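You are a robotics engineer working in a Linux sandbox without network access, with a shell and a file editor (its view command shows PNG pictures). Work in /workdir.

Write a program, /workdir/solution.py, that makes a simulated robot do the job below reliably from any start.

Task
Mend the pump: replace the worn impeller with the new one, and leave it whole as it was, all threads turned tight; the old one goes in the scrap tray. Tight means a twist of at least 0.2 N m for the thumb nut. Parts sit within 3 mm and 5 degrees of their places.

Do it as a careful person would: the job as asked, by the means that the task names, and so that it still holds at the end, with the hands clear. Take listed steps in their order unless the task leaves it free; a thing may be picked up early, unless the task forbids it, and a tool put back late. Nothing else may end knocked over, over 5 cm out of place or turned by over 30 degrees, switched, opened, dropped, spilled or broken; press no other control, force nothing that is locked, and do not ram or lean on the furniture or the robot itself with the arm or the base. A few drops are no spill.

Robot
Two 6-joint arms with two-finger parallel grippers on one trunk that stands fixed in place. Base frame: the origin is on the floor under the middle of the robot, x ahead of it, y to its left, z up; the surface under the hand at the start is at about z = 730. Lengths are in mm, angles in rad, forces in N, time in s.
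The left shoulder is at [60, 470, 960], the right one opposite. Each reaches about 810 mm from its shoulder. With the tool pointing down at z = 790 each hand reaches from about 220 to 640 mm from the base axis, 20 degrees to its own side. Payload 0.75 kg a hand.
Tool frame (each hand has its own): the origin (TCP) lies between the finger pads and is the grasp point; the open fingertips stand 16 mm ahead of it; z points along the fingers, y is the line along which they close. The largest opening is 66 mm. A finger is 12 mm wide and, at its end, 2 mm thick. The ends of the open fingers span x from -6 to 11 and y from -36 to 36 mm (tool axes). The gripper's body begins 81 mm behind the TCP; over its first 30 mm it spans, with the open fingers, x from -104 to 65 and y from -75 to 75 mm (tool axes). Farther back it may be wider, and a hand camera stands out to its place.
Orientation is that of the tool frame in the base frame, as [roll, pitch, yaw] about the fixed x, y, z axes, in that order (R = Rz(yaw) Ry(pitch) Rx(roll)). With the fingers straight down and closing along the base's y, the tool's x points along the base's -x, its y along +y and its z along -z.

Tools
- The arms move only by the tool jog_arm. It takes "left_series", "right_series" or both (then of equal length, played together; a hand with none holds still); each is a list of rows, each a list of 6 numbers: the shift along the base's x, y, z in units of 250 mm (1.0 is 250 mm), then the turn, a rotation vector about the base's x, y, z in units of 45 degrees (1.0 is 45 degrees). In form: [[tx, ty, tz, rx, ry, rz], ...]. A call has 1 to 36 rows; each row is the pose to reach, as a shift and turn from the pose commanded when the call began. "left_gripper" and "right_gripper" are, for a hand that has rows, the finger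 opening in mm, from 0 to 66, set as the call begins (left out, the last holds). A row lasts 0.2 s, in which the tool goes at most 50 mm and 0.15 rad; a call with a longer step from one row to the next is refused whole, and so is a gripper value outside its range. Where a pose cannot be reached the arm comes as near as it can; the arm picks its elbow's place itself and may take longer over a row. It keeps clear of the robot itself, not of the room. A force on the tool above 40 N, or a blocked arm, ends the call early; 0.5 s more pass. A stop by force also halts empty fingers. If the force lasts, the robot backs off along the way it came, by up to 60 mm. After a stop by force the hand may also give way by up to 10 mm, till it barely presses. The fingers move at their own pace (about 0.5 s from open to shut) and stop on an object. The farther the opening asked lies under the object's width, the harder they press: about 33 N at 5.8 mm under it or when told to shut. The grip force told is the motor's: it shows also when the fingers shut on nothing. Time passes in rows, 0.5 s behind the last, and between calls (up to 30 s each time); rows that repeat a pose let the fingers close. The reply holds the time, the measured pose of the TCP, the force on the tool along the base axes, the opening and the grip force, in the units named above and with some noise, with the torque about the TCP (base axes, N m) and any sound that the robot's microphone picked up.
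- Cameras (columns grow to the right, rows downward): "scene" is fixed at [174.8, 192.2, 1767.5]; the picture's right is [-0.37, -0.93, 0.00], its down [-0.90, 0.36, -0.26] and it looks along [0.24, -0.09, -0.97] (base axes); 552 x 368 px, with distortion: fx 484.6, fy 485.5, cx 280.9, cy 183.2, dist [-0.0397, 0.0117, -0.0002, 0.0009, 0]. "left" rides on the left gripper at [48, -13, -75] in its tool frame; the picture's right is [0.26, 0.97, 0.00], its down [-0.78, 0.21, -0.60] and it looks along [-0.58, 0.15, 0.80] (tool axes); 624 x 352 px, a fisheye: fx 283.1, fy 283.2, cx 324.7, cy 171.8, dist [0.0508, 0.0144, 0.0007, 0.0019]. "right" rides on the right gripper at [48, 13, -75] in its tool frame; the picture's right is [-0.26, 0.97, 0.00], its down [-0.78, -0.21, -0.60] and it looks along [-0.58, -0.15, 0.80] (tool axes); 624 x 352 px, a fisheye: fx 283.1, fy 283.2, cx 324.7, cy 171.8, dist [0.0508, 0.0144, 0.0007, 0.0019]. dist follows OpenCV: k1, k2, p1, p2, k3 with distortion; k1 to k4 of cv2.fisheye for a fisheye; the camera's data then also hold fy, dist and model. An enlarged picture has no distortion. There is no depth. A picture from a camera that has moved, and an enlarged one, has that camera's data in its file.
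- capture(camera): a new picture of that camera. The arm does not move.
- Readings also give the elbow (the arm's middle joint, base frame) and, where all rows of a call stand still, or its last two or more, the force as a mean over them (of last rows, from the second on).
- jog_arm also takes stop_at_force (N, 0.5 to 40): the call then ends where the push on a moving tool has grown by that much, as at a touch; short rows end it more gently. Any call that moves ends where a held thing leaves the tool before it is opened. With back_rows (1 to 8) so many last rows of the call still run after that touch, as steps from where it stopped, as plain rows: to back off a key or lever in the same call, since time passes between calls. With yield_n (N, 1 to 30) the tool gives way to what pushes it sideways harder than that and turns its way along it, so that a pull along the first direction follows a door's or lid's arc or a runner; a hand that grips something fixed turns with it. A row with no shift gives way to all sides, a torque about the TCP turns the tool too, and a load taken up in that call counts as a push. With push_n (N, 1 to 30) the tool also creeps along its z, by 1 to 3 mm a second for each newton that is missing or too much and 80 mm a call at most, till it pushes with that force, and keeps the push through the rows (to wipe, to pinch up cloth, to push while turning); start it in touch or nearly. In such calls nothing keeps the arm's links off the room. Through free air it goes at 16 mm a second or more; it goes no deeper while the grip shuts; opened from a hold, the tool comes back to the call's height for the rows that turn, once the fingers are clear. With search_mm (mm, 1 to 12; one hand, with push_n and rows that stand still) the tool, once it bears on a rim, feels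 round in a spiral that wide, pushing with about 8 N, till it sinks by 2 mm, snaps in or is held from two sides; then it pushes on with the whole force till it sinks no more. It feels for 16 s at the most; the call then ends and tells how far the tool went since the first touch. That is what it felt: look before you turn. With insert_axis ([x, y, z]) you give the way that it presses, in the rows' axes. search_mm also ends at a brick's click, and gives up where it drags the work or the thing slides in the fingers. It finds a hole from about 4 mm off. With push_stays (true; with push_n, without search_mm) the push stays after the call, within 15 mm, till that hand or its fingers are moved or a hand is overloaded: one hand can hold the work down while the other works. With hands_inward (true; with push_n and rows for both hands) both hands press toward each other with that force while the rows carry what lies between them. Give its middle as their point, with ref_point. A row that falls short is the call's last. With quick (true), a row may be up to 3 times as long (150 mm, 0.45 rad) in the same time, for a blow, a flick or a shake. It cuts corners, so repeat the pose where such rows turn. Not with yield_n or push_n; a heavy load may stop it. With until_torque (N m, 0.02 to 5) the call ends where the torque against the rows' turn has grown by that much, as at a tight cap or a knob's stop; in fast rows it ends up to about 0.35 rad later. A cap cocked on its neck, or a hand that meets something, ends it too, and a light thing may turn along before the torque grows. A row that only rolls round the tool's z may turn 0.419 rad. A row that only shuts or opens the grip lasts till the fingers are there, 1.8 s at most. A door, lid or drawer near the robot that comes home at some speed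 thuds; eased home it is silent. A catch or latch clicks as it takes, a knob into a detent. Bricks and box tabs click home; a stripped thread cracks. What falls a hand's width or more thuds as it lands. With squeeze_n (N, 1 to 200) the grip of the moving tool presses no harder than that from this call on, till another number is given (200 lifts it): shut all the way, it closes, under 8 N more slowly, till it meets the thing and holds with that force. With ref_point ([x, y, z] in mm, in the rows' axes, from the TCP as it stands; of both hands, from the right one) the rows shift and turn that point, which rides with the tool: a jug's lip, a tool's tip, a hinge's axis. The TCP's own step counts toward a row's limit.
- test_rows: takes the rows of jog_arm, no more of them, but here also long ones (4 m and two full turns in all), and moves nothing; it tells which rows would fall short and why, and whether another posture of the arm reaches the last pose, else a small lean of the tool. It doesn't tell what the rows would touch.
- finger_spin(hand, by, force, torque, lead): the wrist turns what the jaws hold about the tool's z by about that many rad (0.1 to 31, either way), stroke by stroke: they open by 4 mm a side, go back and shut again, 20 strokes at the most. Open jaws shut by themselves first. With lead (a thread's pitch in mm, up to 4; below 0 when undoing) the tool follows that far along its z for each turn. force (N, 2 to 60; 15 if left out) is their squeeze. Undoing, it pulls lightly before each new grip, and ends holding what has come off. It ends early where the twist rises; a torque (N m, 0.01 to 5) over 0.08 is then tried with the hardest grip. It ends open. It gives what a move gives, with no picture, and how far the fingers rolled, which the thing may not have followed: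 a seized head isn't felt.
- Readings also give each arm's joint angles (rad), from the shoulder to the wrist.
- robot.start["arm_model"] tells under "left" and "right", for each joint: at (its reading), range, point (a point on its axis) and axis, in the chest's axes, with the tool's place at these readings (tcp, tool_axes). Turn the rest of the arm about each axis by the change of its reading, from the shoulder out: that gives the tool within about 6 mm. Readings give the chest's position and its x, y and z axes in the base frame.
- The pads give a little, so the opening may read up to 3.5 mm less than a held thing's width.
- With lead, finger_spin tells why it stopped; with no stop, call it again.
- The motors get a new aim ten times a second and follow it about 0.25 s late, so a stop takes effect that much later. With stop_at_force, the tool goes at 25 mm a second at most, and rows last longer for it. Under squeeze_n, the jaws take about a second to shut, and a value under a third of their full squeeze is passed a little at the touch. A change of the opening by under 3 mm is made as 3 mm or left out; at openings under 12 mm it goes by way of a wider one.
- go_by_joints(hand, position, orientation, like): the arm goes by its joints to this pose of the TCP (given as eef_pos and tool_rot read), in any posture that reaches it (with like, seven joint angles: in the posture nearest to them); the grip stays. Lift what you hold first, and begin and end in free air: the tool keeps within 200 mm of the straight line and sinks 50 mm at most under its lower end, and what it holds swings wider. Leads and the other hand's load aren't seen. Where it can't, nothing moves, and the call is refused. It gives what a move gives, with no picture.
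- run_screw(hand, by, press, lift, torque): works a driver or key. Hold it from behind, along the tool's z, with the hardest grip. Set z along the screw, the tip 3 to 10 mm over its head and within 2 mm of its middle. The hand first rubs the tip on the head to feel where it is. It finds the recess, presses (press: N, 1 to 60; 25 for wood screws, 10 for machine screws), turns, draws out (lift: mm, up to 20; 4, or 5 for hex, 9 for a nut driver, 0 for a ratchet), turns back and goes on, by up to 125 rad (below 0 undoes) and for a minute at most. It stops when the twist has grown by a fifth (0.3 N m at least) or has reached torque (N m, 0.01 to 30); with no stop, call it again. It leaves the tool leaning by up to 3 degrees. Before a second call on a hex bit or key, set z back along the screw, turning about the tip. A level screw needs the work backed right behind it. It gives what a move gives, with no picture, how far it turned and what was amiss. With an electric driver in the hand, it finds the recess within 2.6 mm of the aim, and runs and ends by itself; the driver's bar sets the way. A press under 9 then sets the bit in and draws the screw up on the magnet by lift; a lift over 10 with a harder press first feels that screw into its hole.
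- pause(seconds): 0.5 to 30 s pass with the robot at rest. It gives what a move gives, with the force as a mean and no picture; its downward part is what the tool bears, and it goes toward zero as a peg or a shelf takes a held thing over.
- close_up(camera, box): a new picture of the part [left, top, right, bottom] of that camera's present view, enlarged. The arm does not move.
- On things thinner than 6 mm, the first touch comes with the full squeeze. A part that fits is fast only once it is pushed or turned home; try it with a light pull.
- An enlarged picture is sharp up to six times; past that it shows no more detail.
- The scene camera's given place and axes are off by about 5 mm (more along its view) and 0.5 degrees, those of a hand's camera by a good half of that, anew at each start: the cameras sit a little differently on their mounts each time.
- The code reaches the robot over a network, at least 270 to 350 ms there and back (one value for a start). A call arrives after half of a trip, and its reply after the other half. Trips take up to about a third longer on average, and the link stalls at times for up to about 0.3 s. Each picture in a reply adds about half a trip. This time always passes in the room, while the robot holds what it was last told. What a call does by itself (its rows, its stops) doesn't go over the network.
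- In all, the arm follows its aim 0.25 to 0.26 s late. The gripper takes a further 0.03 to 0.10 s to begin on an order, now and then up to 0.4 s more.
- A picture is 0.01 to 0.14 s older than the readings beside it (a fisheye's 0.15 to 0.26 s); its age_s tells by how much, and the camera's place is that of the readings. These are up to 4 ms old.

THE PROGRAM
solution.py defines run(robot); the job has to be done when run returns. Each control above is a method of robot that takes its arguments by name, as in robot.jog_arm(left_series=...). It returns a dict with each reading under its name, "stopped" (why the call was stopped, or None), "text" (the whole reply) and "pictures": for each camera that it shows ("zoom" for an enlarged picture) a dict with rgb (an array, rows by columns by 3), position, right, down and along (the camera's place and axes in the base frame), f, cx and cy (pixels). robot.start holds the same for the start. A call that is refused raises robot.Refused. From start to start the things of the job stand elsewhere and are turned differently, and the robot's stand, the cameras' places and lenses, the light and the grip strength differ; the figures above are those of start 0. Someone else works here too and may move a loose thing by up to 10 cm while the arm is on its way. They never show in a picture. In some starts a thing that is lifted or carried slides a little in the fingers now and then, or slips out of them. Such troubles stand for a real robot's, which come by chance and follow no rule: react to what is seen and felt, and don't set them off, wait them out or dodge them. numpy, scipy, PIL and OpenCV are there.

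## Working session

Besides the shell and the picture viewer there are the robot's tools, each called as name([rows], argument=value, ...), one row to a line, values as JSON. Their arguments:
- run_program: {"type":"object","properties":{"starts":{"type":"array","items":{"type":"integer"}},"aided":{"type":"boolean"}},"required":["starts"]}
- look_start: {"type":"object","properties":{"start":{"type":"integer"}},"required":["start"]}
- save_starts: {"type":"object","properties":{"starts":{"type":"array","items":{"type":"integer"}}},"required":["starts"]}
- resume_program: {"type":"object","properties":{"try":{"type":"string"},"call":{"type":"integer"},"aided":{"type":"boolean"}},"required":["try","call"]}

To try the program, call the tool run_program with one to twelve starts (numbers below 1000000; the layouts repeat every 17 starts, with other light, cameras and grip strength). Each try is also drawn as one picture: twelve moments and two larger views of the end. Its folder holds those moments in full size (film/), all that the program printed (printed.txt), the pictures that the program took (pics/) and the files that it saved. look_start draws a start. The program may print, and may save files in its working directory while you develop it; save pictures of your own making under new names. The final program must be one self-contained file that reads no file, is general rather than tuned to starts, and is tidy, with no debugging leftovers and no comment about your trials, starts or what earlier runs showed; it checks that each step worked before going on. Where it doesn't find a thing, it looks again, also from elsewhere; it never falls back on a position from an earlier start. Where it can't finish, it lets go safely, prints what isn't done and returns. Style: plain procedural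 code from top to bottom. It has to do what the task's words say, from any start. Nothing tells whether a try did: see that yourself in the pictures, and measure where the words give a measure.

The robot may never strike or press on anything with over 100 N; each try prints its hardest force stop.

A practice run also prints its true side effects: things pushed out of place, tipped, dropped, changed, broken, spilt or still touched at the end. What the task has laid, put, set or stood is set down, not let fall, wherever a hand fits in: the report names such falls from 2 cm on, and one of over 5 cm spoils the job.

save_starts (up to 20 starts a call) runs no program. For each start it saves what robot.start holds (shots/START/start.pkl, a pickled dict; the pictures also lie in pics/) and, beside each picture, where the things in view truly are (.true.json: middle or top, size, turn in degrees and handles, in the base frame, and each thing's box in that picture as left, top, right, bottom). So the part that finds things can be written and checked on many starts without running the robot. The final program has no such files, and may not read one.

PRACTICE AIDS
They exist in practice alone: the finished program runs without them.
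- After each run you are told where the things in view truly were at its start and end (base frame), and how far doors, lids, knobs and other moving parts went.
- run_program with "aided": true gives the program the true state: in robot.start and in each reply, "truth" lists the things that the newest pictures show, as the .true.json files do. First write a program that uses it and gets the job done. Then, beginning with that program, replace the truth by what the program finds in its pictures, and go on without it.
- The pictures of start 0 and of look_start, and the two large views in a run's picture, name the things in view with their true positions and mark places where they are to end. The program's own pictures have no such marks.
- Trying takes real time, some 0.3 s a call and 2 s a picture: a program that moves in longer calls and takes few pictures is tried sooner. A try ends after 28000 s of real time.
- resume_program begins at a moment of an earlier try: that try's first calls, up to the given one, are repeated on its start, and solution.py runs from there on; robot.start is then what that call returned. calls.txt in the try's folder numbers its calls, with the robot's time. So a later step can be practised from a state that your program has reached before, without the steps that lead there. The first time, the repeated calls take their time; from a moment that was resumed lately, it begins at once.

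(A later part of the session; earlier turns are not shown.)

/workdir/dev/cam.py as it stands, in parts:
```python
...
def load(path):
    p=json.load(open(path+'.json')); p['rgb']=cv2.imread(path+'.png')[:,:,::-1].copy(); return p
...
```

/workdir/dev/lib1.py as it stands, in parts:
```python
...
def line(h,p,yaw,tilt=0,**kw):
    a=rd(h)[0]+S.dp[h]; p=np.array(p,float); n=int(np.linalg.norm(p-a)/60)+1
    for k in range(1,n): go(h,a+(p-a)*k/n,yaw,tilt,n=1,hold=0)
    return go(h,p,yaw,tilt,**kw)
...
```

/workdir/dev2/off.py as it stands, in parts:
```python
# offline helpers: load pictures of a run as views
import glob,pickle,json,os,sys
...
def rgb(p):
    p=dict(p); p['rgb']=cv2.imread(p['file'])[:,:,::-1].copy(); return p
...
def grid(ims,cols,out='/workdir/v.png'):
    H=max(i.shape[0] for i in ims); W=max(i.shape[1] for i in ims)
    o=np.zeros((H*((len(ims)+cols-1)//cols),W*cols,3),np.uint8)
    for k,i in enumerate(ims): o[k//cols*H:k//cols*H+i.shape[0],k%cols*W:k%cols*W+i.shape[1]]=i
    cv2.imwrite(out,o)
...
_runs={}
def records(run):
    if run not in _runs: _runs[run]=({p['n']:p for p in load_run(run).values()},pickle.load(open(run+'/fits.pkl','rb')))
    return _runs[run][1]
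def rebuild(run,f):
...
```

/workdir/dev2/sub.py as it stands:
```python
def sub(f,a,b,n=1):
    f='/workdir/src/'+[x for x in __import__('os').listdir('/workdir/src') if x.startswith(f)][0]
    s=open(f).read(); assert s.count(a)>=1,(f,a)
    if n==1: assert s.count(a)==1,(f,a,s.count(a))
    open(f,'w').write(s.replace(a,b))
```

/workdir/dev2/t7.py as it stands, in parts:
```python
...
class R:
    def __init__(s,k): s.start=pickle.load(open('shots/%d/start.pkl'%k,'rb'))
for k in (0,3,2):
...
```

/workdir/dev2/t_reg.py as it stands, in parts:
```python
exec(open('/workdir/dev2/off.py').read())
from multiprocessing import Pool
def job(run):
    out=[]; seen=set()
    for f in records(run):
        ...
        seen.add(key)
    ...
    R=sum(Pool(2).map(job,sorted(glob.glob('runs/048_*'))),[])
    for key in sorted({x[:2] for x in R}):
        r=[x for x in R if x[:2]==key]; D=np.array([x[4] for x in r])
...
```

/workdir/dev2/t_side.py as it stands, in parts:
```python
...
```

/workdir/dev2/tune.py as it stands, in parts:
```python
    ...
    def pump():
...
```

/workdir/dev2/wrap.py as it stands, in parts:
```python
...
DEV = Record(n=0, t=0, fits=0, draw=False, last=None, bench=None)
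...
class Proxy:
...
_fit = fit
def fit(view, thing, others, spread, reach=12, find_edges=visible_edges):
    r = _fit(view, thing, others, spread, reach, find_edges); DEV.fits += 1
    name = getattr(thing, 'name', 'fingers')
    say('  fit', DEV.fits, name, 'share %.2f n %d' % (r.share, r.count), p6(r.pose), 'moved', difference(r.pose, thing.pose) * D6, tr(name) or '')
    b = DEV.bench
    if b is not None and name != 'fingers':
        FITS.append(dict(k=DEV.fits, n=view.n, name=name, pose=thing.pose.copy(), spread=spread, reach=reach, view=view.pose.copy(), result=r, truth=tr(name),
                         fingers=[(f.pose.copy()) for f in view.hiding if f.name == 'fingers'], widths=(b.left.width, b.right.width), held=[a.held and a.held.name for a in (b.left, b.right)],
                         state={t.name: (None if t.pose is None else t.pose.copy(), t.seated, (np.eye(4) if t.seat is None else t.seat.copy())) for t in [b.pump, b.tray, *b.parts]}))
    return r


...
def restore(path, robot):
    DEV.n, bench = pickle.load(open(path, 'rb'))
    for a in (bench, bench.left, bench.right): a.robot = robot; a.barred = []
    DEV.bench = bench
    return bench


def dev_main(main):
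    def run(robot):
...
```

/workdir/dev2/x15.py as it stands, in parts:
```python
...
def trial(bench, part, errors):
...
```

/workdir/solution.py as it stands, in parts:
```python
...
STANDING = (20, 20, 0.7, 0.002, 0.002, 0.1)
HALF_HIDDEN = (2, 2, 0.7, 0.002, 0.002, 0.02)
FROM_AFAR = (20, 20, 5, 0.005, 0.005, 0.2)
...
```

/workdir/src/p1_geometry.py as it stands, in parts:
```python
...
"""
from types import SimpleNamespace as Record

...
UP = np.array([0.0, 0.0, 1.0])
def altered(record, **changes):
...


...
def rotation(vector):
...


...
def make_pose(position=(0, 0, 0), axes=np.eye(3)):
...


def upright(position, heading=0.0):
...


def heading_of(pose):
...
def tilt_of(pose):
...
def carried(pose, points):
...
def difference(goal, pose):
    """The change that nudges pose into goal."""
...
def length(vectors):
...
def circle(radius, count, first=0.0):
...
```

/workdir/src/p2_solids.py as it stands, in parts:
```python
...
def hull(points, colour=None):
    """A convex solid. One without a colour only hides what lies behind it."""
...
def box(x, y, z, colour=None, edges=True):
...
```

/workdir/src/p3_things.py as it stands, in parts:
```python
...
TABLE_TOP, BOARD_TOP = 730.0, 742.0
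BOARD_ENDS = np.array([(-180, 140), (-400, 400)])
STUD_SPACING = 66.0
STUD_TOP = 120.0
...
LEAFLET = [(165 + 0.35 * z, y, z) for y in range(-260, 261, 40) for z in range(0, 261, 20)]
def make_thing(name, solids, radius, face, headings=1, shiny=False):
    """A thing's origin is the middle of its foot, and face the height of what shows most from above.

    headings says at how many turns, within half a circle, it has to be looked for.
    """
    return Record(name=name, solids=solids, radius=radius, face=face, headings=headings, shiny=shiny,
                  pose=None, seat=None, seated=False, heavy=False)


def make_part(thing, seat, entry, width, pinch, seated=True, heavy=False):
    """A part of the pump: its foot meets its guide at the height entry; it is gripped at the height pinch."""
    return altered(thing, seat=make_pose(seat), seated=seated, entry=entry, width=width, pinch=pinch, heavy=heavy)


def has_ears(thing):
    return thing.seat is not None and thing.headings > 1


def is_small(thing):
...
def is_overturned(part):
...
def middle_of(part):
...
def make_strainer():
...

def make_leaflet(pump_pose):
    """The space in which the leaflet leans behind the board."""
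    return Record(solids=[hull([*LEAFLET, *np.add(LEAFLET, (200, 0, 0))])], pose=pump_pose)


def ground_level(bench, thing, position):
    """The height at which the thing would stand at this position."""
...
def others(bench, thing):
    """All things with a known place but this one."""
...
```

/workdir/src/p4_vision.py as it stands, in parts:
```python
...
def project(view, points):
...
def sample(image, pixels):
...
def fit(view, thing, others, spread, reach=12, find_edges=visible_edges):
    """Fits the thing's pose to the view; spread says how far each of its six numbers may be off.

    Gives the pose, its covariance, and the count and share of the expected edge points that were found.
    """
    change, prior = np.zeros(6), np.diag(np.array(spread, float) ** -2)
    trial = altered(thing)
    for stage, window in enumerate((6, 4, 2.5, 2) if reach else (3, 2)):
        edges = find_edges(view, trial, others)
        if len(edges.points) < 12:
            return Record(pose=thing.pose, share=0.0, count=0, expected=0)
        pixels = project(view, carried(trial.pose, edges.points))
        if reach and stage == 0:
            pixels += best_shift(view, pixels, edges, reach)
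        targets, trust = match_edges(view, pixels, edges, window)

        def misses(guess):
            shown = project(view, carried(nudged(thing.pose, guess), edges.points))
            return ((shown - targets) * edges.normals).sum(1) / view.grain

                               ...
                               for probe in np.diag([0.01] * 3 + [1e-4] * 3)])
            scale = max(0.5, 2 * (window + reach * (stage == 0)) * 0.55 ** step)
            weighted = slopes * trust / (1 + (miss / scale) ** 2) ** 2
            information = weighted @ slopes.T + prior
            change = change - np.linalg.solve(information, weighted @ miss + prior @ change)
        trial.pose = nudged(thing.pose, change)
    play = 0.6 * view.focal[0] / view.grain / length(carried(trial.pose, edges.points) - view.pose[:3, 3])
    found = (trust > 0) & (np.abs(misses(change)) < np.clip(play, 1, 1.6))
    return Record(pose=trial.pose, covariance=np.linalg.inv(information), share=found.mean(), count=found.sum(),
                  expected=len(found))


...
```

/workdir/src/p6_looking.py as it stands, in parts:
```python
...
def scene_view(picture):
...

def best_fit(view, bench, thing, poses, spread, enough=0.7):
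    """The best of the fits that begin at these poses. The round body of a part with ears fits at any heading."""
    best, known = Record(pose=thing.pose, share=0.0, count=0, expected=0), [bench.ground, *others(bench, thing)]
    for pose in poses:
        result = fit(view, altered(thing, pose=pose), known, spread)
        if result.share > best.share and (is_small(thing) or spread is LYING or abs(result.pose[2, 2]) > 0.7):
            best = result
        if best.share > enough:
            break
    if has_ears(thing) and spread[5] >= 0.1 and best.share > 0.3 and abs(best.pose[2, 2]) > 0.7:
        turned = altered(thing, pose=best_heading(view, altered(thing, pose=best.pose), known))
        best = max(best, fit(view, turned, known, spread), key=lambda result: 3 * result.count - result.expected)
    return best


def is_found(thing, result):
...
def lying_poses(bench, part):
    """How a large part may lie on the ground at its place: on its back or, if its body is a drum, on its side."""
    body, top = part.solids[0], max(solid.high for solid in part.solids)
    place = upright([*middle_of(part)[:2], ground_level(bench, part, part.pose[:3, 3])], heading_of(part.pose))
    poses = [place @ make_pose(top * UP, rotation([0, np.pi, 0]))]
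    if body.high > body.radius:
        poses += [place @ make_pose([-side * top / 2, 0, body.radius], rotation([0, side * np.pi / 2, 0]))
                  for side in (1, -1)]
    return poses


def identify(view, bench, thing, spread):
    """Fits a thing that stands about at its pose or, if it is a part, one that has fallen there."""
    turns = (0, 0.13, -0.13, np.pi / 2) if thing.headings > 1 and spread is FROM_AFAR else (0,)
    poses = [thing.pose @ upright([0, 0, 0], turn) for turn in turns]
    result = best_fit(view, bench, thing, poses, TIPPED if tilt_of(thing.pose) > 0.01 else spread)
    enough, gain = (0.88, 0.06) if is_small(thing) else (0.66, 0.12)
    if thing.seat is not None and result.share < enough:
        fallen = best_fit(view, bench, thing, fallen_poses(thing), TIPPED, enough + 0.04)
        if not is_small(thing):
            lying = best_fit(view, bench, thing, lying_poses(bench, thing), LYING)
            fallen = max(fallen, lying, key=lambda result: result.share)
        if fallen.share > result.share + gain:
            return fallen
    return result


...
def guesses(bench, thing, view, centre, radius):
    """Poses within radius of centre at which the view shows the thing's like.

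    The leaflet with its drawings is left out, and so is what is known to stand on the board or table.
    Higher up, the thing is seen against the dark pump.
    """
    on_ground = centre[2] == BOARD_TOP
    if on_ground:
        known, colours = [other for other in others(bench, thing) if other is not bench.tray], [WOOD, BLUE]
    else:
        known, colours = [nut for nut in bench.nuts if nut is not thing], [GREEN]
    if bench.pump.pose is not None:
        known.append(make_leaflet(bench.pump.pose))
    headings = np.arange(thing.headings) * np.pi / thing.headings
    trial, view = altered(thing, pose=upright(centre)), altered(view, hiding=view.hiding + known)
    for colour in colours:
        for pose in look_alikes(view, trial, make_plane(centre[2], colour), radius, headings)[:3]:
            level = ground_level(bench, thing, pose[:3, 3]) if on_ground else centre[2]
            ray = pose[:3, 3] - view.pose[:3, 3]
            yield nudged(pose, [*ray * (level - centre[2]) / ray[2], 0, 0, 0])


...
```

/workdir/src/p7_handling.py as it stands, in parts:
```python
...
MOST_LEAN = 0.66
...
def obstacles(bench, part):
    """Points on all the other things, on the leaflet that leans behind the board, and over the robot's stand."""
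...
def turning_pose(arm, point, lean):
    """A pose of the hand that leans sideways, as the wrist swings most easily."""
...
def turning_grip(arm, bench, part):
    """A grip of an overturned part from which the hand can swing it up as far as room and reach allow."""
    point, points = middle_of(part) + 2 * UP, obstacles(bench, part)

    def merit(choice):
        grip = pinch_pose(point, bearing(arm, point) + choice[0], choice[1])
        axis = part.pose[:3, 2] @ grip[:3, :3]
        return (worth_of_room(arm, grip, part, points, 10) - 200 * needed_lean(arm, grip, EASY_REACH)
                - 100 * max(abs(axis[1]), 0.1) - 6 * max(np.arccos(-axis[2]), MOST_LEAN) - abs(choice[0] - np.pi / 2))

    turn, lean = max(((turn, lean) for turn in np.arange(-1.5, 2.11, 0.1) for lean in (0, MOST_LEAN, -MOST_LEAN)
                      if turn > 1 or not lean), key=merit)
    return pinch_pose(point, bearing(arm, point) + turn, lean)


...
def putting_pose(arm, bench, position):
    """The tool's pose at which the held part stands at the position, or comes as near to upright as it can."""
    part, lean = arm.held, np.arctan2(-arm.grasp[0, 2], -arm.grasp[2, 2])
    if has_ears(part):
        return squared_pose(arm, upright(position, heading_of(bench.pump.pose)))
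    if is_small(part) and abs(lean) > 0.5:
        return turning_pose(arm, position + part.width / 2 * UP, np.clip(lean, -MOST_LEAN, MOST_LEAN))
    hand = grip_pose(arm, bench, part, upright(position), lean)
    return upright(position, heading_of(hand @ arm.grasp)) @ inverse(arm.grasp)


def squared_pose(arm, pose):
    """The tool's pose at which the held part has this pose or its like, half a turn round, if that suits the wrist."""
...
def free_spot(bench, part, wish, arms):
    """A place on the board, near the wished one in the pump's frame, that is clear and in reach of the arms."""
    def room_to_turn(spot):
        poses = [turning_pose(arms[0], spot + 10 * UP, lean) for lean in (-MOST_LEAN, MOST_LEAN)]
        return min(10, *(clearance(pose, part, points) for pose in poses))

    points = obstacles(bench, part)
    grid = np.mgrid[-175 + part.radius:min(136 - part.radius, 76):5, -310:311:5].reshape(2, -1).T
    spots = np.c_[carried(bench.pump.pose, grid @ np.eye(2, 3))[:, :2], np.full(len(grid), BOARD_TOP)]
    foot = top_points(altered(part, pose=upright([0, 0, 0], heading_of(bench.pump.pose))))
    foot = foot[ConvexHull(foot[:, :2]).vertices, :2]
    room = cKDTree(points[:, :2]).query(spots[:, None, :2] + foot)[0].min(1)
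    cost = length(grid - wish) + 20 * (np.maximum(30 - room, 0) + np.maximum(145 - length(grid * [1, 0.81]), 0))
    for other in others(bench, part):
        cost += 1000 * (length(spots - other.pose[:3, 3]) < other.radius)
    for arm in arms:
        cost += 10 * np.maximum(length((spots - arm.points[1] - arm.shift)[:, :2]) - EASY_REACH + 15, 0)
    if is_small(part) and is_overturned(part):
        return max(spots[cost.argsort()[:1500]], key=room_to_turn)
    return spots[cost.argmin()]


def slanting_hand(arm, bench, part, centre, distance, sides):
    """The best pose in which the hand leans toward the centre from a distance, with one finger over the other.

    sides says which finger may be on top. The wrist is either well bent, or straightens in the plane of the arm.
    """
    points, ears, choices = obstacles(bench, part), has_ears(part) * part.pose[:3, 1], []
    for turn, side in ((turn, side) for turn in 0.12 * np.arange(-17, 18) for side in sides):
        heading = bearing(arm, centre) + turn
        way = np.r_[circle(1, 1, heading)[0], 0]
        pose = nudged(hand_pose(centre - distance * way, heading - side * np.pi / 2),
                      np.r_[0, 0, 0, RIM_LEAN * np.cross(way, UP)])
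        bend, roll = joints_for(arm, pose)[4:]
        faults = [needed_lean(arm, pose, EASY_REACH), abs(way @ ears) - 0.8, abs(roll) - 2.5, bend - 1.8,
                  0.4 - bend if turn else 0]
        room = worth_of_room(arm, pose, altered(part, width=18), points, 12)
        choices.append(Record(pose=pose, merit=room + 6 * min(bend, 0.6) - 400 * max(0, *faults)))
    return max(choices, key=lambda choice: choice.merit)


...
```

```bash
cd /workdir; cat > /tmp/e.py <<'E'
exec(open('/workdir/dev2/sub.py').read())
sub('p6', '''        poses += [place @ make_pose([-side * top / 2, 0, body.radius], rotation([0, side * np.pi / 2, 0]))
                  for side in (1, -1)]
''', '''        poses += [place @ make_pose([-side * top / 2, 0, body.radius], rotation([0, side * np.pi / 2, 0]))
                  @ upright([0, 0, 0], rolled) for side in (1, -1) for rolled in (0.2, -0.2)]
''')
E
python3 /tmp/e.py
sed -i 's/^    for key in sorted/    for x in R:\n        if np.abs(x[4]).max()>0.4: print(x)\n    for key in sorted/' dev2/t_reg.py; python3 dev2/t_reg.py | grep 048_ ; time python3 dev2/t_side.py
```

```text
('pump', (20, 20, 0.7, 0.002, 0.002, 0.1), np.float64(0.8392282958199357), np.float64(0.7836990595611285), array([ 0.22,  0.07, -0.23,  0.01, -0.02,  0.55]), '048_start152', 99, np.int64(250), np.int64(261))
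('pump', (20, 20, 0.7, 0.002, 0.002, 0.1), np.float64(0.6050420168067226), np.float64(0.623015873015873), array([ 0.97, -1.26, -0.56, -0.03,  0.01, -0.3 ]), '048_start153', 92, np.int64(157), np.int64(144))
('pump', (20, 20, 0.7, 0.002, 0.002, 0.1), np.float64(0.8254437869822485), np.float64(0.8125), array([ 0.02,  0.02, -0.  ,  0.02,  0.  ,  0.49]), '048_start154', 106, np.int64(286), np.int64(279))
('pump', (20, 20, 0.7, 0.002, 0.002, 0.1), np.float64(0.758957654723127), np.float64(0.6730158730158731), array([ 0.21, -0.47, -0.39, -0.04, -0.01, -0.37]), '048_start154', 113, np.int64(212), np.int64(233))
('pump', (20, 20, 0.7, 0.002, 0.002, 0.1), np.float64(0.6975308641975309), np.float64(0.7177914110429447), array([ 0.06,  0.09, -0.08, -0.01,  0.  , -0.94]), '048_start158', 165, np.int64(234), np.int64(226))
('pump', (20, 20, 0.7, 0.002, 0.002, 0.1), np.float64(0.7523219814241486), np.float64(0.7537993920972644), array([ 0.03,  0.06, -0.11, -0.01,  0.  , -0.87]), '048_start158', 167, np.int64(248), np.int64(243))
('pump', (20, 20, 0.7, 0.002, 0.002, 0.1), np.float64(0.7469135802469136), np.float64(0.739938080495356), array([ 0.01,  0.02, -0.18,  0.  ,  0.  , -0.85]), '048_start158', 168, np.int64(239), np.int64(242))
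('pump', (20, 20, 0.7, 0.002, 0.002, 0.1), np.float64(0.5957446808510638), np.float64(0.532258064516129), array([ 0.39, -0.53, -0.65, -0.02, -0.  , -0.18]), '048_start159', 147, np.int64(165), np.int64(168))
('pump', (20, 20, 0.7, 0.002, 0.002, 0.1), np.float64(0.6853582554517134), np.float64(0.6404833836858006), array([-0.08, -0.09, -0.01,  0.01, -0.  , -0.56]), '048_start161', 119, np.int64(212), np.int64(220))
605 0 [411.   256.43 742.  ] h 135 -> 0.20 n51 tilt 0.00 [403.05 254.65 740.64] [0.16 0.22 0.18 0.14 0.14]
605 1 [402.71 252.29 742.  ] h 165 -> 0.71 n90 tilt 1.58 [390.79 254.02 768.85] [0.21 0.41 0.4  0.34 0.71]
605 2 [406.86 252.29 742.  ] h 0 -> 0.21 n69 tilt 0.00 [405.12 253.21 741.17] [0.19 0.15 0.19 0.26 0.15]
605 3 [402.71 252.29 742.  ] h 165 -> 0.71 n90 tilt 1.58 [390.79 254.02 768.85] [0.21 0.41 0.4  0.34 0.71]
605 4 [406.86 252.29 742.  ] h 135 -> 0.19 n62 tilt 0.00 [403.56 254.9  740.6 ] [0.16 0.21 0.18 0.17 0.15]
605 5 [406.86 252.29 742.  ] h 0 -> 0.21 n69 tilt 0.00 [405.12 253.21 741.17] [0.19 0.15 0.19 0.26 0.15]
607 0 [278.57 199.02 730.  ] h 150 -> 0.30 n26 tilt 0.59 [289.48 194.66 731.37] [0.28 0.24 0.29 0.12 0.16]
607 1 [278.57 203.33 730.  ] h 135 -> 0.14 n32 tilt 0.00 [275.35 197.82 729.73] [0.21 0.15 0.23 0.14 0.17]
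607 2 [278.57 203.33 730.  ] h 75 -> 0.25 n19 tilt 1.58 [284.79 172.46 756.9 ] [0.15 0.12 0.25 0.1  0.09]
607 3 [274.26 199.02 730.  ] h 150 -> 0.45 n43 tilt 0.69 [295.26 181.34 731.78] [0.27 0.2  0.3  0.13 0.17]
607 4 [274.26 207.65 730.  ] h 30 -> 0.10 n27 tilt 0.00 [277.89 217.46 729.28] [0.16 0.07 0.08 0.17 0.13]
607 5 [274.26 203.33 730.  ] h 45 -> 0.10 n26 tilt 0.00 [275.01 203.09 729.58] [0.2  0.07 0.07 0.17 0.12]
616 0 [328.13 144.56 742.  ] h 15 -> 0.07 n18 tilt 0.00 [327.33 152.94 742.16] [0.18 0.1  0.11 0.05 0.03]
616 1 [319.84 144.56 742.  ] h 30 -> 0.05 n13 tilt 0.00 [325.35 155.49 742.72] [0.17 0.05 0.09 0.03 0.04]
616 2 [415.14 256.43 742.  ] h 135 -> 0.28 n69 tilt 0.00 [418.19 266.03 742.46] [0.28 0.38 0.34 0.2  0.18]
616 3 [415.14 256.43 742.  ] h 135 -> 0.28 n69 tilt 0.00 [418.19 266.03 742.46] [0.28 0.38 0.34 0.2  0.18]
616 4 [411.   260.57 742.  ] h 150 -> 0.50 n74 tilt 1.54 [423.53 247.37 768.9 ] [0.32 0.43 0.5  0.47 0.37]
616 5 [411.   256.43 742.  ] h 165 -> 0.66 n98 tilt 1.58 [392.45 255.31 768.89] [0.31 0.58 0.49 0.45 0.66]
618 0 [277.18 121.27 730.  ] h 105 -> 0.60 n119 tilt 1.57 [283.55 127.51 756.89] [0.12 0.32 0.31 0.41 0.6 ]
618 1 [272.87 112.65 730.  ] h 90 -> 0.61 n133 tilt 1.57 [283.69 127.52 756.89] [0.24 0.33 0.33 0.61 0.59]
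618 2 [251.31 121.27 730.  ] h 60 -> 0.08 n18 tilt 0.00 [231.28 111.6  730.16] [0.09 0.08 0.06 0.05 0.09]
618 3 [272.87 121.27 730.  ] h 105 -> 0.59 n118 tilt 1.57 [283.38 127.49 756.89] [0.13 0.32 0.32 0.12 0.59]
618 4 [272.87 108.33 730.  ] h 90 -> 0.60 n131 tilt 1.57 [283.44 127.48 756.89] [0.26 0.32 0.33 0.6  0.59]
618 5 [255.62 121.27 730.  ] h 45 -> 0.11 n29 tilt 0.00 [273.6  119.13 728.58] [0.1  0.05 0.07 0.08 0.06]
621 0 [326.43 370.35 742.  ] h 15 -> 0.41 n89 tilt 1.53 [297.5  367.42 768.9 ] [0.26 0.37 0.41 0.19 0.38]
621 1 [326.43 366.21 742.  ] h 165 -> 0.39 n72 tilt 1.59 [348.72 347.98 768.9 ] [0.32 0.39 0.38 0.17 0.18]
621 2 [326.43 370.35 742.  ] h 0 -> 0.41 n90 tilt 1.53 [297.48 372.81 768.9 ] [0.11 0.35 0.41 0.4  0.37]
621 3 [-67.6  483.76 730.  ] h 150 -> 0.32 n50 tilt 0.00 [-75.24 477.47 730.11] [0.29 0.3  0.37 0.27 0.29]
621 4 [273.14 214.25 730.  ] h 165 -> 0.42 n71 tilt 1.59 [298.64 217.46 756.9 ] [0.26 0.42 0.36 0.24 0.2 ]
621 5 [-25.71 496.33 730.  ] h 90 -> 0.45 n73 tilt 0.48 [-32.57 502.77 730.8 ] [0.35 0.23 0.21 0.23 0.26]
627 0 [322.29 370.35 742.  ] h 15 -> 0.39 n85 tilt 1.53 [297.41 367.52 768.9 ] [0.24 0.36 0.39 0.18 0.36]
627 1 [306.66 272.91 730.  ] h 165 -> 0.52 n79 tilt 1.61 [300.26 266.76 756.9 ] [0.22 0.52 0.52 0.28 0.26]
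627 2 [684.06 -45.29 742.  ] h 0 -> 0.29 n81 tilt 0.00 [716.57 -69.96 743.06] [0.31 0.28 0.29 0.2  0.25]
627 3 [ 12.   596.89 730.  ] h 60 -> 0.44 n64 tilt 1.57 [  5.39 613.4  756.92] [0.34 0.41 0.44 0.23 0.21]
627 4 [268.95 210.06 730.  ] h 165 -> 0.39 n67 tilt 1.59 [298.46 202.07 756.9 ] [0.18 0.39 0.37 0.2  0.16]
627 5 [ -4.76 609.46 730.  ] h 45 -> 0.44 n47 tilt 0.38 [-24.83 624.56 732.57] [0.3  0.43 0.43 0.39 0.42]
640 0 [411.   248.14 742.  ] h 165 -> 0.71 n155 tilt 1.55 [391.3  254.5  768.67] [0.24 0.23 0.21 0.41 0.71]
640 1 [419.29 248.14 742.  ] h 150 -> 0.41 n122 tilt 0.49 [408.98 249.76 742.07] [0.23 0.19 0.23 0.27 0.38]
640 2 [415.14 244.   742.  ] h 0 -> 0.70 n107 tilt 0.75 [400.17 251.85 748.86] [0.22 0.28 0.24 0.21 0.19]
640 3 [411. 244. 742.] h 165 -> 0.71 n155 tilt 1.55 [391.32 254.49 768.66] [0.24 0.22 0.21 0.41 0.71]
640 4 [427.57 284.07 742.  ] h 150 -> 0.25 n43 tilt 0.67 [424.7  300.24 743.88] [0.2  0.16 0.14 0.2  0.2 ]
640 5 [415.14 244.   742.  ] h 0 -> 0.70 n107 tilt 0.75 [400.17 251.85 748.86] [0.22 0.28 0.24 0.21 0.19]
642 0 [419.29 252.29 742.  ] h 150 -> 0.45 n55 tilt 1.60 [391.87 254.58 768.86] [0.25 0.21 0.19 0.45 0.16]
642 1 [419.29 252.29 742.  ] h 135 -> 0.40 n64 tilt 0.59 [406.98 243.63 742.5 ] [0.17 0.17 0.13 0.11 0.16]
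642 2 [419.29 252.29 742.  ] h 120 -> 0.43 n68 tilt 0.58 [406.43 243.28 744.28] [0.21 0.18 0.15 0.17 0.23]
642 3 [419.29 252.29 742.  ] h 150 -> 0.45 n55 tilt 1.60 [391.87 254.58 768.86] [0.25 0.21 0.19 0.45 0.16]
642 4 [423.43 252.29 742.  ] h 135 -> 0.25 n60 tilt 0.00 [414.33 252.47 740.92] [0.23 0.15 0.13 0.12 0.16]
642 5 [423.43 252.29 742.  ] h 120 -> 0.30 n67 tilt 0.00 [407.22 247.59 740.34] [0.2  0.15 0.17 0.18 0.19]
real	2m38.080s
user	2m37.928s
sys	0m0.102s
```

```bash
cd /workdir; cat > dev2/t_reg2.py <<'E'
exec(open('/workdir/dev2/off.py').read())
from multiprocessing import Pool
def job(run):
    out=[]; seen=set(); F=records(run)
    ref=[f['result'].pose for f in F if f['name']=='pump' and not f['state']['strainer'][1] and f['result'].share>0.6 and tuple(f['spread'])in(STANDING,HALF_HIDDEN)]
    ref=upright(np.median([p[:3,3] for p in ref],0),np.median([heading_of(p) for p in ref]))
    for f in F:
        key=(f['n'],f['name'],tuple(f['spread']))
        if key in seen or f['result'].share<0.5: continue
        if not (f['name']=='pump' and f['state']['strainer'][1] and key[2] in(STANDING,HALF_HIDDEN)): continue
        seen.add(key)
        v,b,t=rebuild(run,f)
        r=fit(v,t,[b.ground,*others(b,t)],f['spread'],f['reach'])
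        d=lambda p:(difference(p,ref)*[1,1,1,57.3,57.3,57.3])[[0,1,2,5]]
        out.append(np.r_[d(f['result'].pose),d(r.pose),int(run[-3:]),f['k']])
    return out
if __name__=='__main__':
    R=np.array(sum(Pool(2).map(job,sorted(glob.glob('runs/048_*'))),[]))
    print('rms old/new',np.sqrt((R[:,:8]**2).mean(0)))
    print(R[np.abs(R[:,:4]-R[:,4:8]).max(1)>0.4])
E
python3 dev2/t_reg2.py
cat > dev2/t_edge.py <<'E'
exec(open('/workdir/dev2/off.py').read())
ims=[]
for n in sorted(int(os.path.basename(d)) for d in glob.glob('shots/*'))[:17]:
    st=pickle.load(open('shots/%d/start.pkl'%n,'rb')); T=json.load(open(glob.glob('shots/%d/pics/*scene*.true.json'%n)[0]))
    T=T if isinstance(T,list) else T.get('things',T)
    p=[t for t in T if 'board' in t['name']][0]; c=np.array(p['centre'])+[20,0,0]
    v=scene_view(st['pictures']['scene'])
    g=np.stack([*np.meshgrid(np.arange(-300,401,2.),np.arange(700,-701,-2.),indexing='ij'),np.zeros((351,701))],-1)[::-1]+[c[0],c[1],730]
    im=sample(v.image,project(v,g)).clip(0,255).astype(np.uint8)[:,:,::-1].copy()
    for x in(-180,-220,-260): cv2.line(im,(330,int((400-x)/2)),(370,int((400-x)/2)),(0,0,255),1)
    cv2.putText(im,'%d %s'%(n,c[:2]),(3,14),cv2.FONT_HERSHEY_SIMPLEX,.5,(0,255,255),1); ims.append(cv2.resize(im,None,fx=.66,fy=.66,interpolation=cv2.INTER_AREA))
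grid(ims,4)
E
python3 dev2/t_edge.py
```

```text
rms old/new [0.64 0.58 0.65 0.31 0.65 0.59 0.61 0.3 ]
[[  1.07  -0.78   0.84  -0.73   1.29  -0.71   0.6   -0.17 152.    99.  ]
 [ -0.05  -0.17   0.09   0.26   0.92  -1.43  -0.48  -0.04 153.    92.  ]
 [  0.24  -0.34  -0.19  -0.42   0.26  -0.31  -0.19   0.07 154.   106.  ]
 [  0.58   0.13   0.92   0.16   0.79  -0.34   0.53  -0.21 154.   113.  ]
 [  0.18   1.18   0.69   0.31   0.24   1.27   0.61  -0.63 158.   165.  ]
 [  0.33   1.02   0.76   0.25   0.36   1.07   0.65  -0.62 158.   167.  ]
 [  0.39   1.16   0.87   0.29   0.41   1.18   0.69  -0.56 158.   168.  ]
 [  0.81  -0.94   0.71   0.24   1.2   -1.47   0.06   0.06 159.   147.  ]
 [  0.09   0.31   1.08  -0.05   0.01   0.22   1.06  -0.61 161.   119.  ]]
```

View /workdir/v.png

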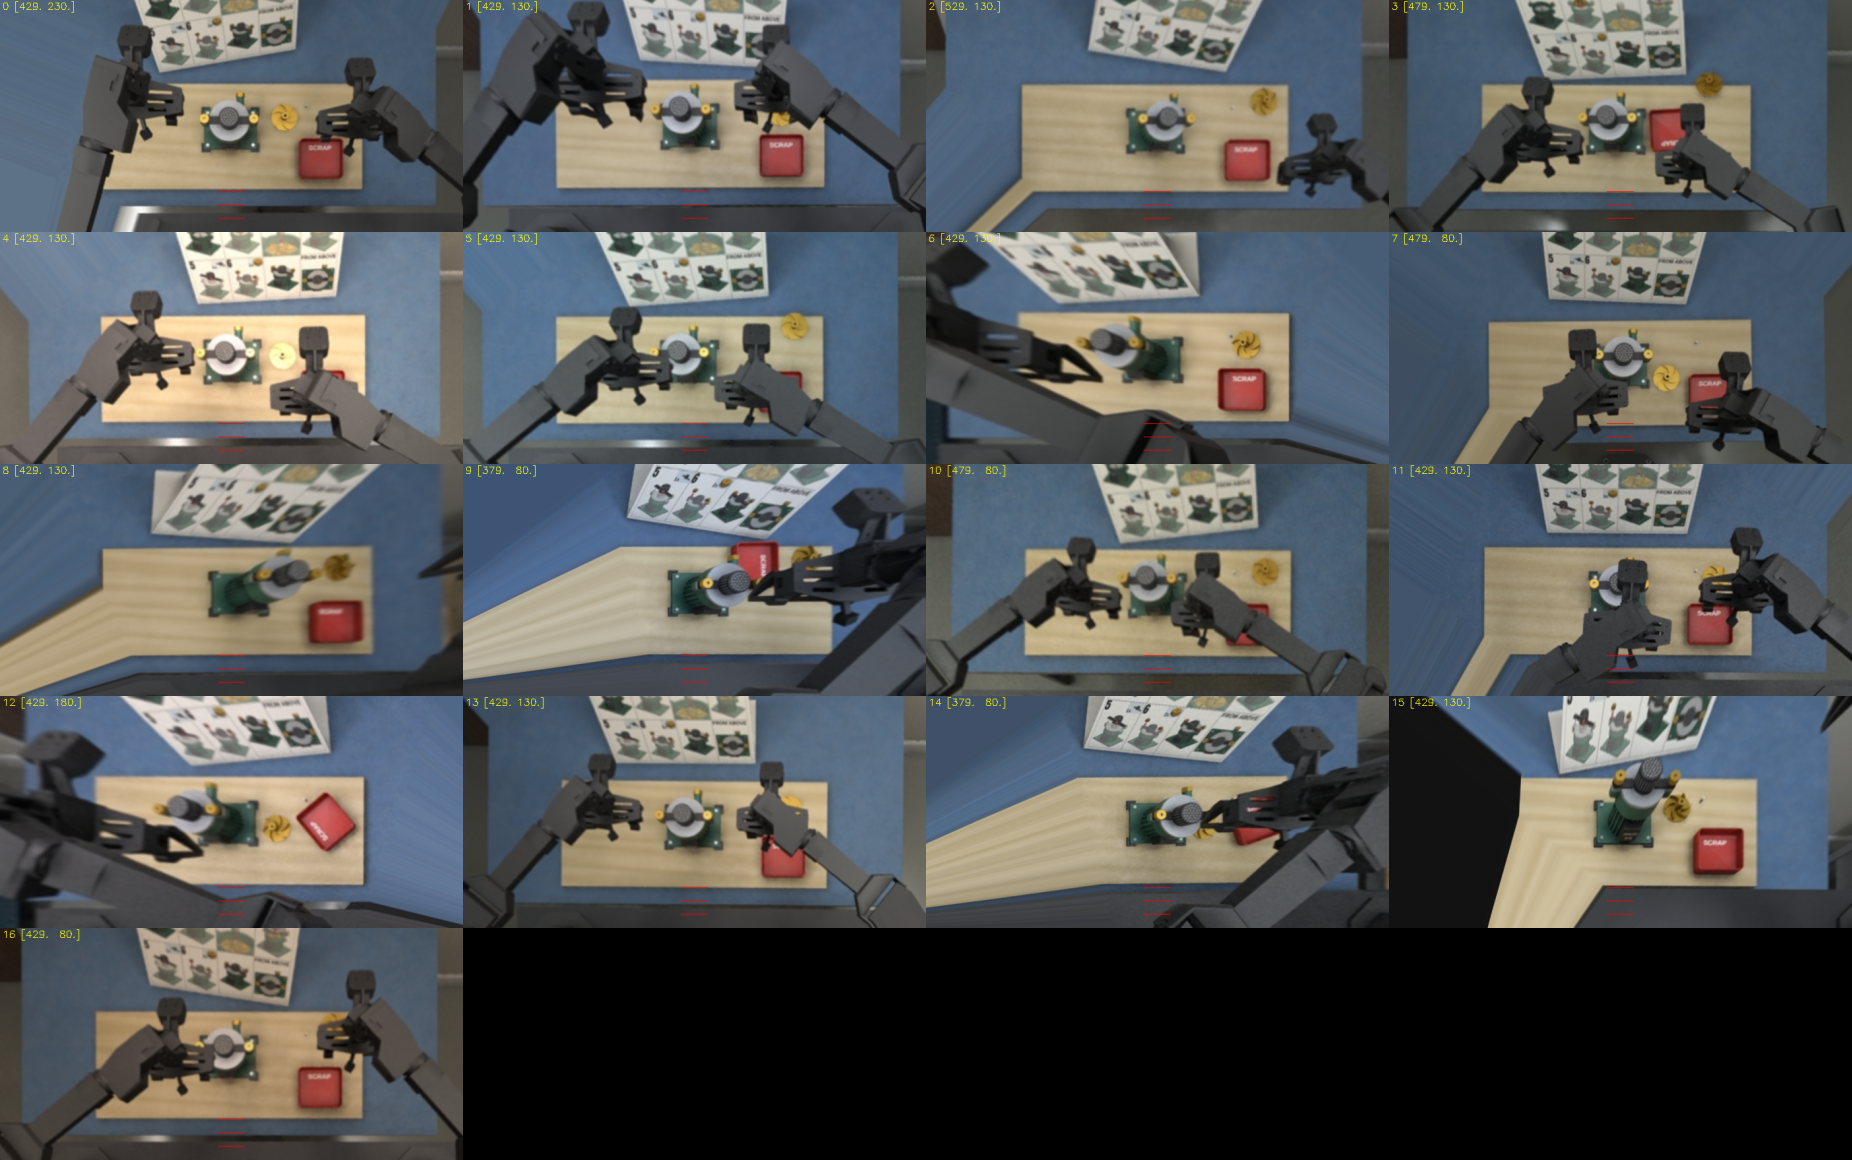

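```bash
cd /workdir; cat > /tmp/e.py <<'E'
exec(open('/workdir/dev2/sub.py').read())
sub('p3', '''                  pose=None, seat=None, seated=False, heavy=False)''', '''                  pose=None, seat=None, seated=False, heavy=False, rolls=False)''')
sub('p3', '''    """A part of the pump: its foot meets its guide at the height entry; it is gripped at the height pinch."""
    return altered(thing, seat=make_pose(seat), seated=seated, entry=entry, width=width, pinch=pinch, heavy=heavy)
''', '''    """A part of the pump: its foot meets its guide at the height entry; it is gripped at the height pinch.

    One with a tall body can roll on its side.
    """
    return altered(thing, seat=make_pose(seat), seated=seated, entry=entry, width=width, pinch=pinch, heavy=heavy,
                   rolls=thing.solids[0].high > thing.solids[0].radius)
''')
sub('p3', '''def make_leaflet(pump_pose):
    """The space in which the leaflet leans behind the board."""
    return Record(solids=[hull([*LEAFLET, *np.add(LEAFLET, (200, 0, 0))])], pose=pump_pose)
''', '''def make_surroundings(pump_pose):
    """The space in which the leaflet leans behind the board, and that before the table's edge."""
    solids = [hull([*LEAFLET, *np.add(LEAFLET, (200, 0, 0))]), box((-2000, TABLE_EDGE), (-2000, 2000), (-13, -12))]
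    return Record(solids=solids, pose=pump_pose)
''')
sub('p3', '''STUD_SPACING = 66.0''', '''TABLE_EDGE = -225.0
STUD_SPACING = 66.0''')
sub('p6', "make_leaflet(", "make_surroundings(")
sub('p6', '''    The leaflet with its drawings is left out, and so is what is known to stand on the board or table.
''', '''    The surroundings, such as the leaflet's drawings, are left out, and so is what is known to stand on the table.
''')
sub('p6', "(is_small(thing) or spread is LYING or abs(result.pose[2, 2]) > 0.7)", "(thing.rolls or abs(result.pose[2, 2]) > 0.7)")
sub('p6', "key=lambda result: 3 * result.count - result.expected)", "key=support)")
sub('p6', "fallen = max(fallen, lying, key=lambda result: result.share)", "fallen = max(fallen, lying, key=support)")
sub('p6', '''def best_fit(''', '''def support(result):
    """How strongly a fit is borne out: by the edge points that were found, less those that were not."""
    return 3 * result.count - result.expected


def best_fit(''')
sub('p6', '''    """How a large part may lie on the ground at its place: on its back or, if its body is a drum, on its side."""
    body, top = part.solids[0], max(solid.high for solid in part.solids)
    place = upright([*middle_of(part)[:2], ground_level(bench, part, part.pose[:3, 3])], heading_of(part.pose))
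    poses = [place @ make_pose(top * UP, rotation([0, np.pi, 0]))]
    if body.high > body.radius:
        poses += [place @ make_pose([-side * top / 2, 0, body.radius], rotation([0, side * np.pi / 2, 0]))
                  @ upright([0, 0, 0], rolled) for side in (1, -1) for rolled in (0.2, -0.2)]
    return poses
''', '''    """How a large part may lie on the ground at its place: on its back, or on its side and one of its ears."""
    radius, top = part.solids[0].radius, max(solid.high for solid in part.solids)
    place = [*middle_of(part)[:2], ground_level(bench, part, part.pose[:3, 3])]
    heading = np.arctan2(-part.pose[0, 1], part.pose[1, 1])
    poses = [upright(place, heading) @ make_pose(top * UP, rotation([0, np.pi, 0]))]
    if part.rolls:
        for turn, side, rolled in product((0, 0.25, -0.25), (1, -1), (0.2, -0.2)):
            tipped = make_pose([-side * top / 2, 0, radius], rotation([0, side * np.pi / 2, 0]) @ rotation(rolled * UP))
            poses.append(upright(place, heading + turn) @ tipped)
    return poses
''')
sub('p1', "from types import", "from itertools import product\nfrom types import")
sub('p7', '''    point, points = middle_of(part) + 2 * UP, obstacles(bench, part)
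''', '''    point = (carried(part.pose, part.pinch * UP) if has_ears(part) else middle_of(part)) + 2 * UP
    points = obstacles(bench, part)
''')
sub('p7', '''    if has_ears(part):
        return squared_pose(arm, upright(position, heading_of(bench.pump.pose)))
    if is_small(part) and abs(lean) > 0.5:
        return turning_pose(arm, position + part.width / 2 * UP, np.clip(lean, -MOST_LEAN, MOST_LEAN))
''', '''    if part.rolls and abs(lean) > (0.5 if is_small(part) else 0.75):
        return turning_pose(arm, position + part.width / 2 * UP, np.clip(lean, -MOST_LEAN, MOST_LEAN))
    if has_ears(part):
        return squared_pose(arm, upright(position, heading_of(bench.pump.pose)))
''')
sub('p7', '''    foot = foot[ConvexHull(foot[:, :2]).vertices, :2]
''', '''    foot = circle(length(foot[:, :2]).max(), 24) if is_overturned(part) else foot[ConvexHull(foot[:, :2]).vertices, :2]
''')
sub('p7', "    if is_small(part) and is_overturned(part):\n        return max(", "    if part.rolls and is_overturned(part):\n        return max(")
sub('p7', '''    for turn, side in ((turn, side) for turn in 0.12 * np.arange(-17, 18) for side in sides):''', '''    for turn, side in product(0.12 * np.arange(-17, 18), sides):''')
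E
python3 /tmp/e.py
python3 - <<'E'
s=open('/workdir/dev2/wrap.py').read()
s=s.replace("""    DEV.bench = bench
    return bench""","""    DEV.bench = bench
    bench.strainer.solids = make_strainer().solids
    for t in (bench.pump, bench.tray, *bench.parts): t.rolls = t.seat is not None and not t.heavy
    return bench""")
open('/workdir/dev2/wrap.py','w').write(s)
E
cat > dev2/t_side.py <<'E'
exec(open('/workdir/dev2/off.py').read())
from multiprocessing import Pool
run='runs/049_start172'; F=records(run)
def job(n):
    f=[f for f in F if f['n']==n]; out=[]
    if not f:
        f=[f for f in F if f['n']>n][0]; v,b,t=rebuild(run,f); v=scene_view(rgb(_runs[run][0][n])); c,r=np.array([430,50,BOARD_TOP]),420
    else:
        v,b,t=rebuild(run,f[0]); c,r=np.array([440,215,BOARD_TOP]),150
    t=b.strainer; t.seated=False
    for k,p in enumerate(guesses(b,t,v,c,r)):
        tr=altered(t,pose=p); res=identify(v,b,tr,FROM_AFAR)
        out.append(' '.join(map(str,(n,k,p[:3,3],'h %.0f'%np.degrees(heading_of(p)),'-> %.2f n%d tilt %.2f'%(res.share,res.count,tilt_of(res.pose)),res.pose[:3,3]))))
        if is_found(t,res) and res.count>70: break
    return out
if __name__=='__main__':
    for o in Pool(2).map(job,(605,607,616,618,621,627,640,642,644)): print(*o,sep='\n')
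E
time python3 dev2/t_side.py; awk 'length>120' src/p*.py
```

```text
605 0 [333.37 400.35 742.  ] h 0 -> 0.70 n159 tilt 1.33 [360.44 400.64 768.9 ]
607 0 [377.86 223.29 742.  ] h 120 -> 0.22 n56 tilt 0.00 [389.76 233.89 740.19]
607 1 [377.86 227.43 742.  ] h 105 -> 0.21 n44 tilt 0.00 [389.15 240.57 741.53]
607 2 [349.63 215.   742.  ] h 120 -> 0.37 n81 tilt 1.57 [332.76 223.47 768.91]
616 0 [336.41 140.41 742.  ] h 0 -> 0.75 n153 tilt 1.50 [353.63 140.39 768.9 ]
618 0 [330.92 114.21 742.  ] h 15 -> 0.16 n38 tilt 0.00 [325.4  127.39 741.83]
621 0 [330.57  70.71 742.  ] h 0 -> 0.42 n77 tilt 1.60 [345.64  81.49 768.9 ]
621 1 [326.43  16.86 742.  ] h 165 -> 0.40 n70 tilt 1.60 [344.68  -6.91 768.9 ]
621 2 [330.57  99.71 742.  ] h 15 -> 0.41 n75 tilt 1.60 [345.74  77.14 768.9 ]
621 3 [479.71 -90.86 742.  ] h 15 -> 0.24 n58 tilt 0.00 [477.01 -96.5  742.08]
621 4 [492.14 -90.86 742.  ] h 0 -> 0.38 n80 tilt 0.62 [475.87 -91.78 741.85]
621 5 [ 479.71 -169.57  742.  ] h 165 -> 0.20 n40 tilt 0.00 [ 466.77 -174.63  741.79]
627 0 [330.57  70.71 742.  ] h 0 -> 0.42 n77 tilt 1.60 [345.65  81.89 768.9 ]
627 1 [326.43  16.86 742.  ] h 165 -> 0.39 n69 tilt 1.60 [344.71  -6.23 768.9 ]
627 2 [330.57  99.71 742.  ] h 15 -> 0.41 n76 tilt 1.60 [345.68  67.14 768.9 ]
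627 3 [479.71 -90.86 742.  ] h 15 -> 0.24 n57 tilt 0.00 [477.09 -96.5  742.14]
627 4 [492.14 -90.86 742.  ] h 0 -> 0.33 n72 tilt 0.65 [ 486.56 -105.05  743.21]
627 5 [504.57 -90.86 742.  ] h 165 -> 0.28 n72 tilt 0.00 [477.43 -96.33 741.7 ]
640 0 [411.   248.14 742.  ] h 165 -> 0.71 n155 tilt 1.55 [391.3  254.5  768.67]
642 0 [419.29 252.29 742.  ] h 150 -> 0.70 n85 tilt 1.57 [392.39 254.66 768.85]

real	0m43.407s
user	1m6.209s
sys	0m0.304s
```

```bash
cd /workdir; cat > /tmp/e.py <<'E'
exec(open('/workdir/dev2/sub.py').read())
sub('p4', '''    Gives the pose, its covariance, and the count and share of the expected edge points that were found.
''', '''    Gives the pose, its covariance, the count and share of the expected edge points that were found,
    and that share among the edges that run in the direction in which it is least.
''')
sub('p4', '''            return Record(pose=thing.pose, share=0.0, count=0, expected=0)
''', '''            return no_fit(thing)
''')
sub('p4', '''    return Record(pose=trial.pose, covariance=np.linalg.inv(information), share=found.mean(), count=found.sum(),
                  expected=len(found))
''', '''    across = (edges.normals @ circle(1, 24).T) ** 4 + 1e-6
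    return Record(pose=trial.pose, covariance=np.linalg.inv(information), share=found.mean(), count=found.sum(),
                  expected=len(found), least_share=(found @ across / across.sum(0)).min())
''')
sub('p4', '''def fit(view''', '''def no_fit(thing):
    return Record(pose=thing.pose, share=0.0, count=0, expected=0, least_share=0.0)


def fit(view''')
sub('p6', "Record(pose=thing.pose, share=0.0, count=0, expected=0), [bench", "no_fit(thing), [bench")
E
python3 /tmp/e.py
sed -i "s/'-> %.2f n%d tilt %.2f'%(res.share,/'-> %.2f least %.2f n%d tilt %.2f'%(res.share,res.least_share,/" dev2/t_side.py; python3 dev2/t_side.py
cat > dev2/t_least.py <<'E'
exec(open('/workdir/dev2/off.py').read())
from multiprocessing import Pool
def job(run):
    out=[]; best={}
    for f in records(run):
        key=(f['n'],f['name'])
        if f['result'].share>0.4 and (key not in best or f['result'].share>best[key]['result'].share): best[key]=f
    for f in best.values():
        v,b,t=rebuild(run,f)
        r=fit(v,t,[b.ground,*others(b,t)],f['spread'],f['reach'])
        if is_found(t,r): out.append((f['name'].replace('left ','').replace('right ',''),r.share,r.least_share,r.count,run[5:],f['k'],any(f['held']),v.camera))
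    return out
if __name__=='__main__':
    R=sum(Pool(2).map(job,sorted(glob.glob('runs/048_*'))),[])
    for key in sorted({x[0] for x in R}):
        r=sorted([x for x in R if x[0]==key],key=lambda x:x[2])
        print(key,len(r),['%.2f/%.2f n%d %s#%d %s %s'%(x[2],x[1],x[3],x[4][-3:],x[5],'held'*x[6],x[7]) for x in r[:4]])
E
time python3 dev2/t_least.py
```

```text
605 0 [333.37 400.35 742.  ] h 0 -> 0.70 least 0.00 n159 tilt 1.33 [360.44 400.64 768.9 ]
607 0 [377.86 223.29 742.  ] h 120 -> 0.22 least 0.18 n56 tilt 0.00 [389.76 233.89 740.19]
607 1 [377.86 227.43 742.  ] h 105 -> 0.21 least 0.16 n44 tilt 0.00 [389.15 240.57 741.53]
607 2 [349.63 215.   742.  ] h 120 -> 0.37 least 0.12 n81 tilt 1.57 [332.76 223.47 768.91]
616 0 [336.41 140.41 742.  ] h 0 -> 0.75 least 0.00 n153 tilt 1.50 [353.63 140.39 768.9 ]
618 0 [330.92 114.21 742.  ] h 15 -> 0.16 least 0.08 n38 tilt 0.00 [325.4  127.39 741.83]
621 0 [330.57  70.71 742.  ] h 0 -> 0.42 least 0.03 n77 tilt 1.60 [345.64  81.49 768.9 ]
621 1 [326.43  16.86 742.  ] h 165 -> 0.40 least 0.01 n70 tilt 1.60 [344.68  -6.91 768.9 ]
621 2 [330.57  99.71 742.  ] h 15 -> 0.41 least 0.02 n75 tilt 1.60 [345.74  77.14 768.9 ]
621 3 [479.71 -90.86 742.  ] h 15 -> 0.24 least 0.18 n58 tilt 0.00 [477.01 -96.5  742.08]
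621 4 [492.14 -90.86 742.  ] h 0 -> 0.38 least 0.36 n80 tilt 0.62 [475.87 -91.78 741.85]
621 5 [ 479.71 -169.57  742.  ] h 165 -> 0.20 least 0.17 n40 tilt 0.00 [ 466.77 -174.63  741.79]
627 0 [330.57  70.71 742.  ] h 0 -> 0.42 least 0.03 n77 tilt 1.60 [345.65  81.89 768.9 ]
627 1 [326.43  16.86 742.  ] h 165 -> 0.39 least 0.00 n69 tilt 1.60 [344.71  -6.23 768.9 ]
627 2 [330.57  99.71 742.  ] h 15 -> 0.41 least 0.03 n76 tilt 1.60 [345.68  67.14 768.9 ]
627 3 [479.71 -90.86 742.  ] h 15 -> 0.24 least 0.18 n57 tilt 0.00 [477.09 -96.5  742.14]
627 4 [492.14 -90.86 742.  ] h 0 -> 0.33 least 0.27 n72 tilt 0.65 [ 486.56 -105.05  743.21]
627 5 [504.57 -90.86 742.  ] h 165 -> 0.28 least 0.19 n72 tilt 0.00 [477.43 -96.33 741.7 ]
640 0 [411.   248.14 742.  ] h 165 -> 0.71 least 0.67 n155 tilt 1.55 [391.3  254.5  768.67]
642 0 [419.29 252.29 742.  ] h 150 -> 0.70 least 0.66 n85 tilt 1.57 [392.39 254.66 768.85]

cover 59 ['0.66/0.78 n95 155#45 held left', '0.69/0.71 n109 156#102  left', '0.69/0.77 n113 157#84  left', '0.70/0.78 n114 161#96  left']
hub cap 60 ['0.79/0.87 n73 159#83 held left', '0.82/0.90 n75 161#84 held left', '0.84/0.90 n74 157#72 held left', '0.84/0.91 n78 155#99 held left']
new impeller 83 ['0.52/0.66 n106 162#7  scene', '0.55/0.69 n99 161#76  left', '0.57/0.72 n88 154#70  left', '0.57/0.74 n108 163#65  right']
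pump 422 ['0.39/0.53 n165 159#147  left', '0.40/0.62 n157 153#92  left', '0.42/0.63 n54 162#83 held left', '0.42/0.62 n168 153#90  left']
scrap tray 50 ['0.16/0.71 n47 156#59 held right', '0.44/0.52 n104 162#70  right', '0.45/0.54 n109 162#76  right', '0.47/0.60 n132 155#14  scene']
strainer 60 ['0.75/0.82 n265 155#112  left', '0.76/0.82 n265 155#42  left', '0.77/0.84 n241 163#93 held left', '0.78/0.84 n270 159#96  left']
thumb nut 147 ['0.70/0.85 n60 162#128  left', '0.75/0.91 n43 155#35 held left', '0.80/0.88 n60 159#151  left', '0.82/0.90 n56 162#122  left']
worn impeller 59 ['0.62/0.77 n113 162#75  right', '0.68/0.77 n113 161#68  right', '0.70/0.80 n118 159#67  right', '0.71/0.78 n98 159#47  left']
real	1m17.113s
user	2m26.019s
sys	0m0.989s
```

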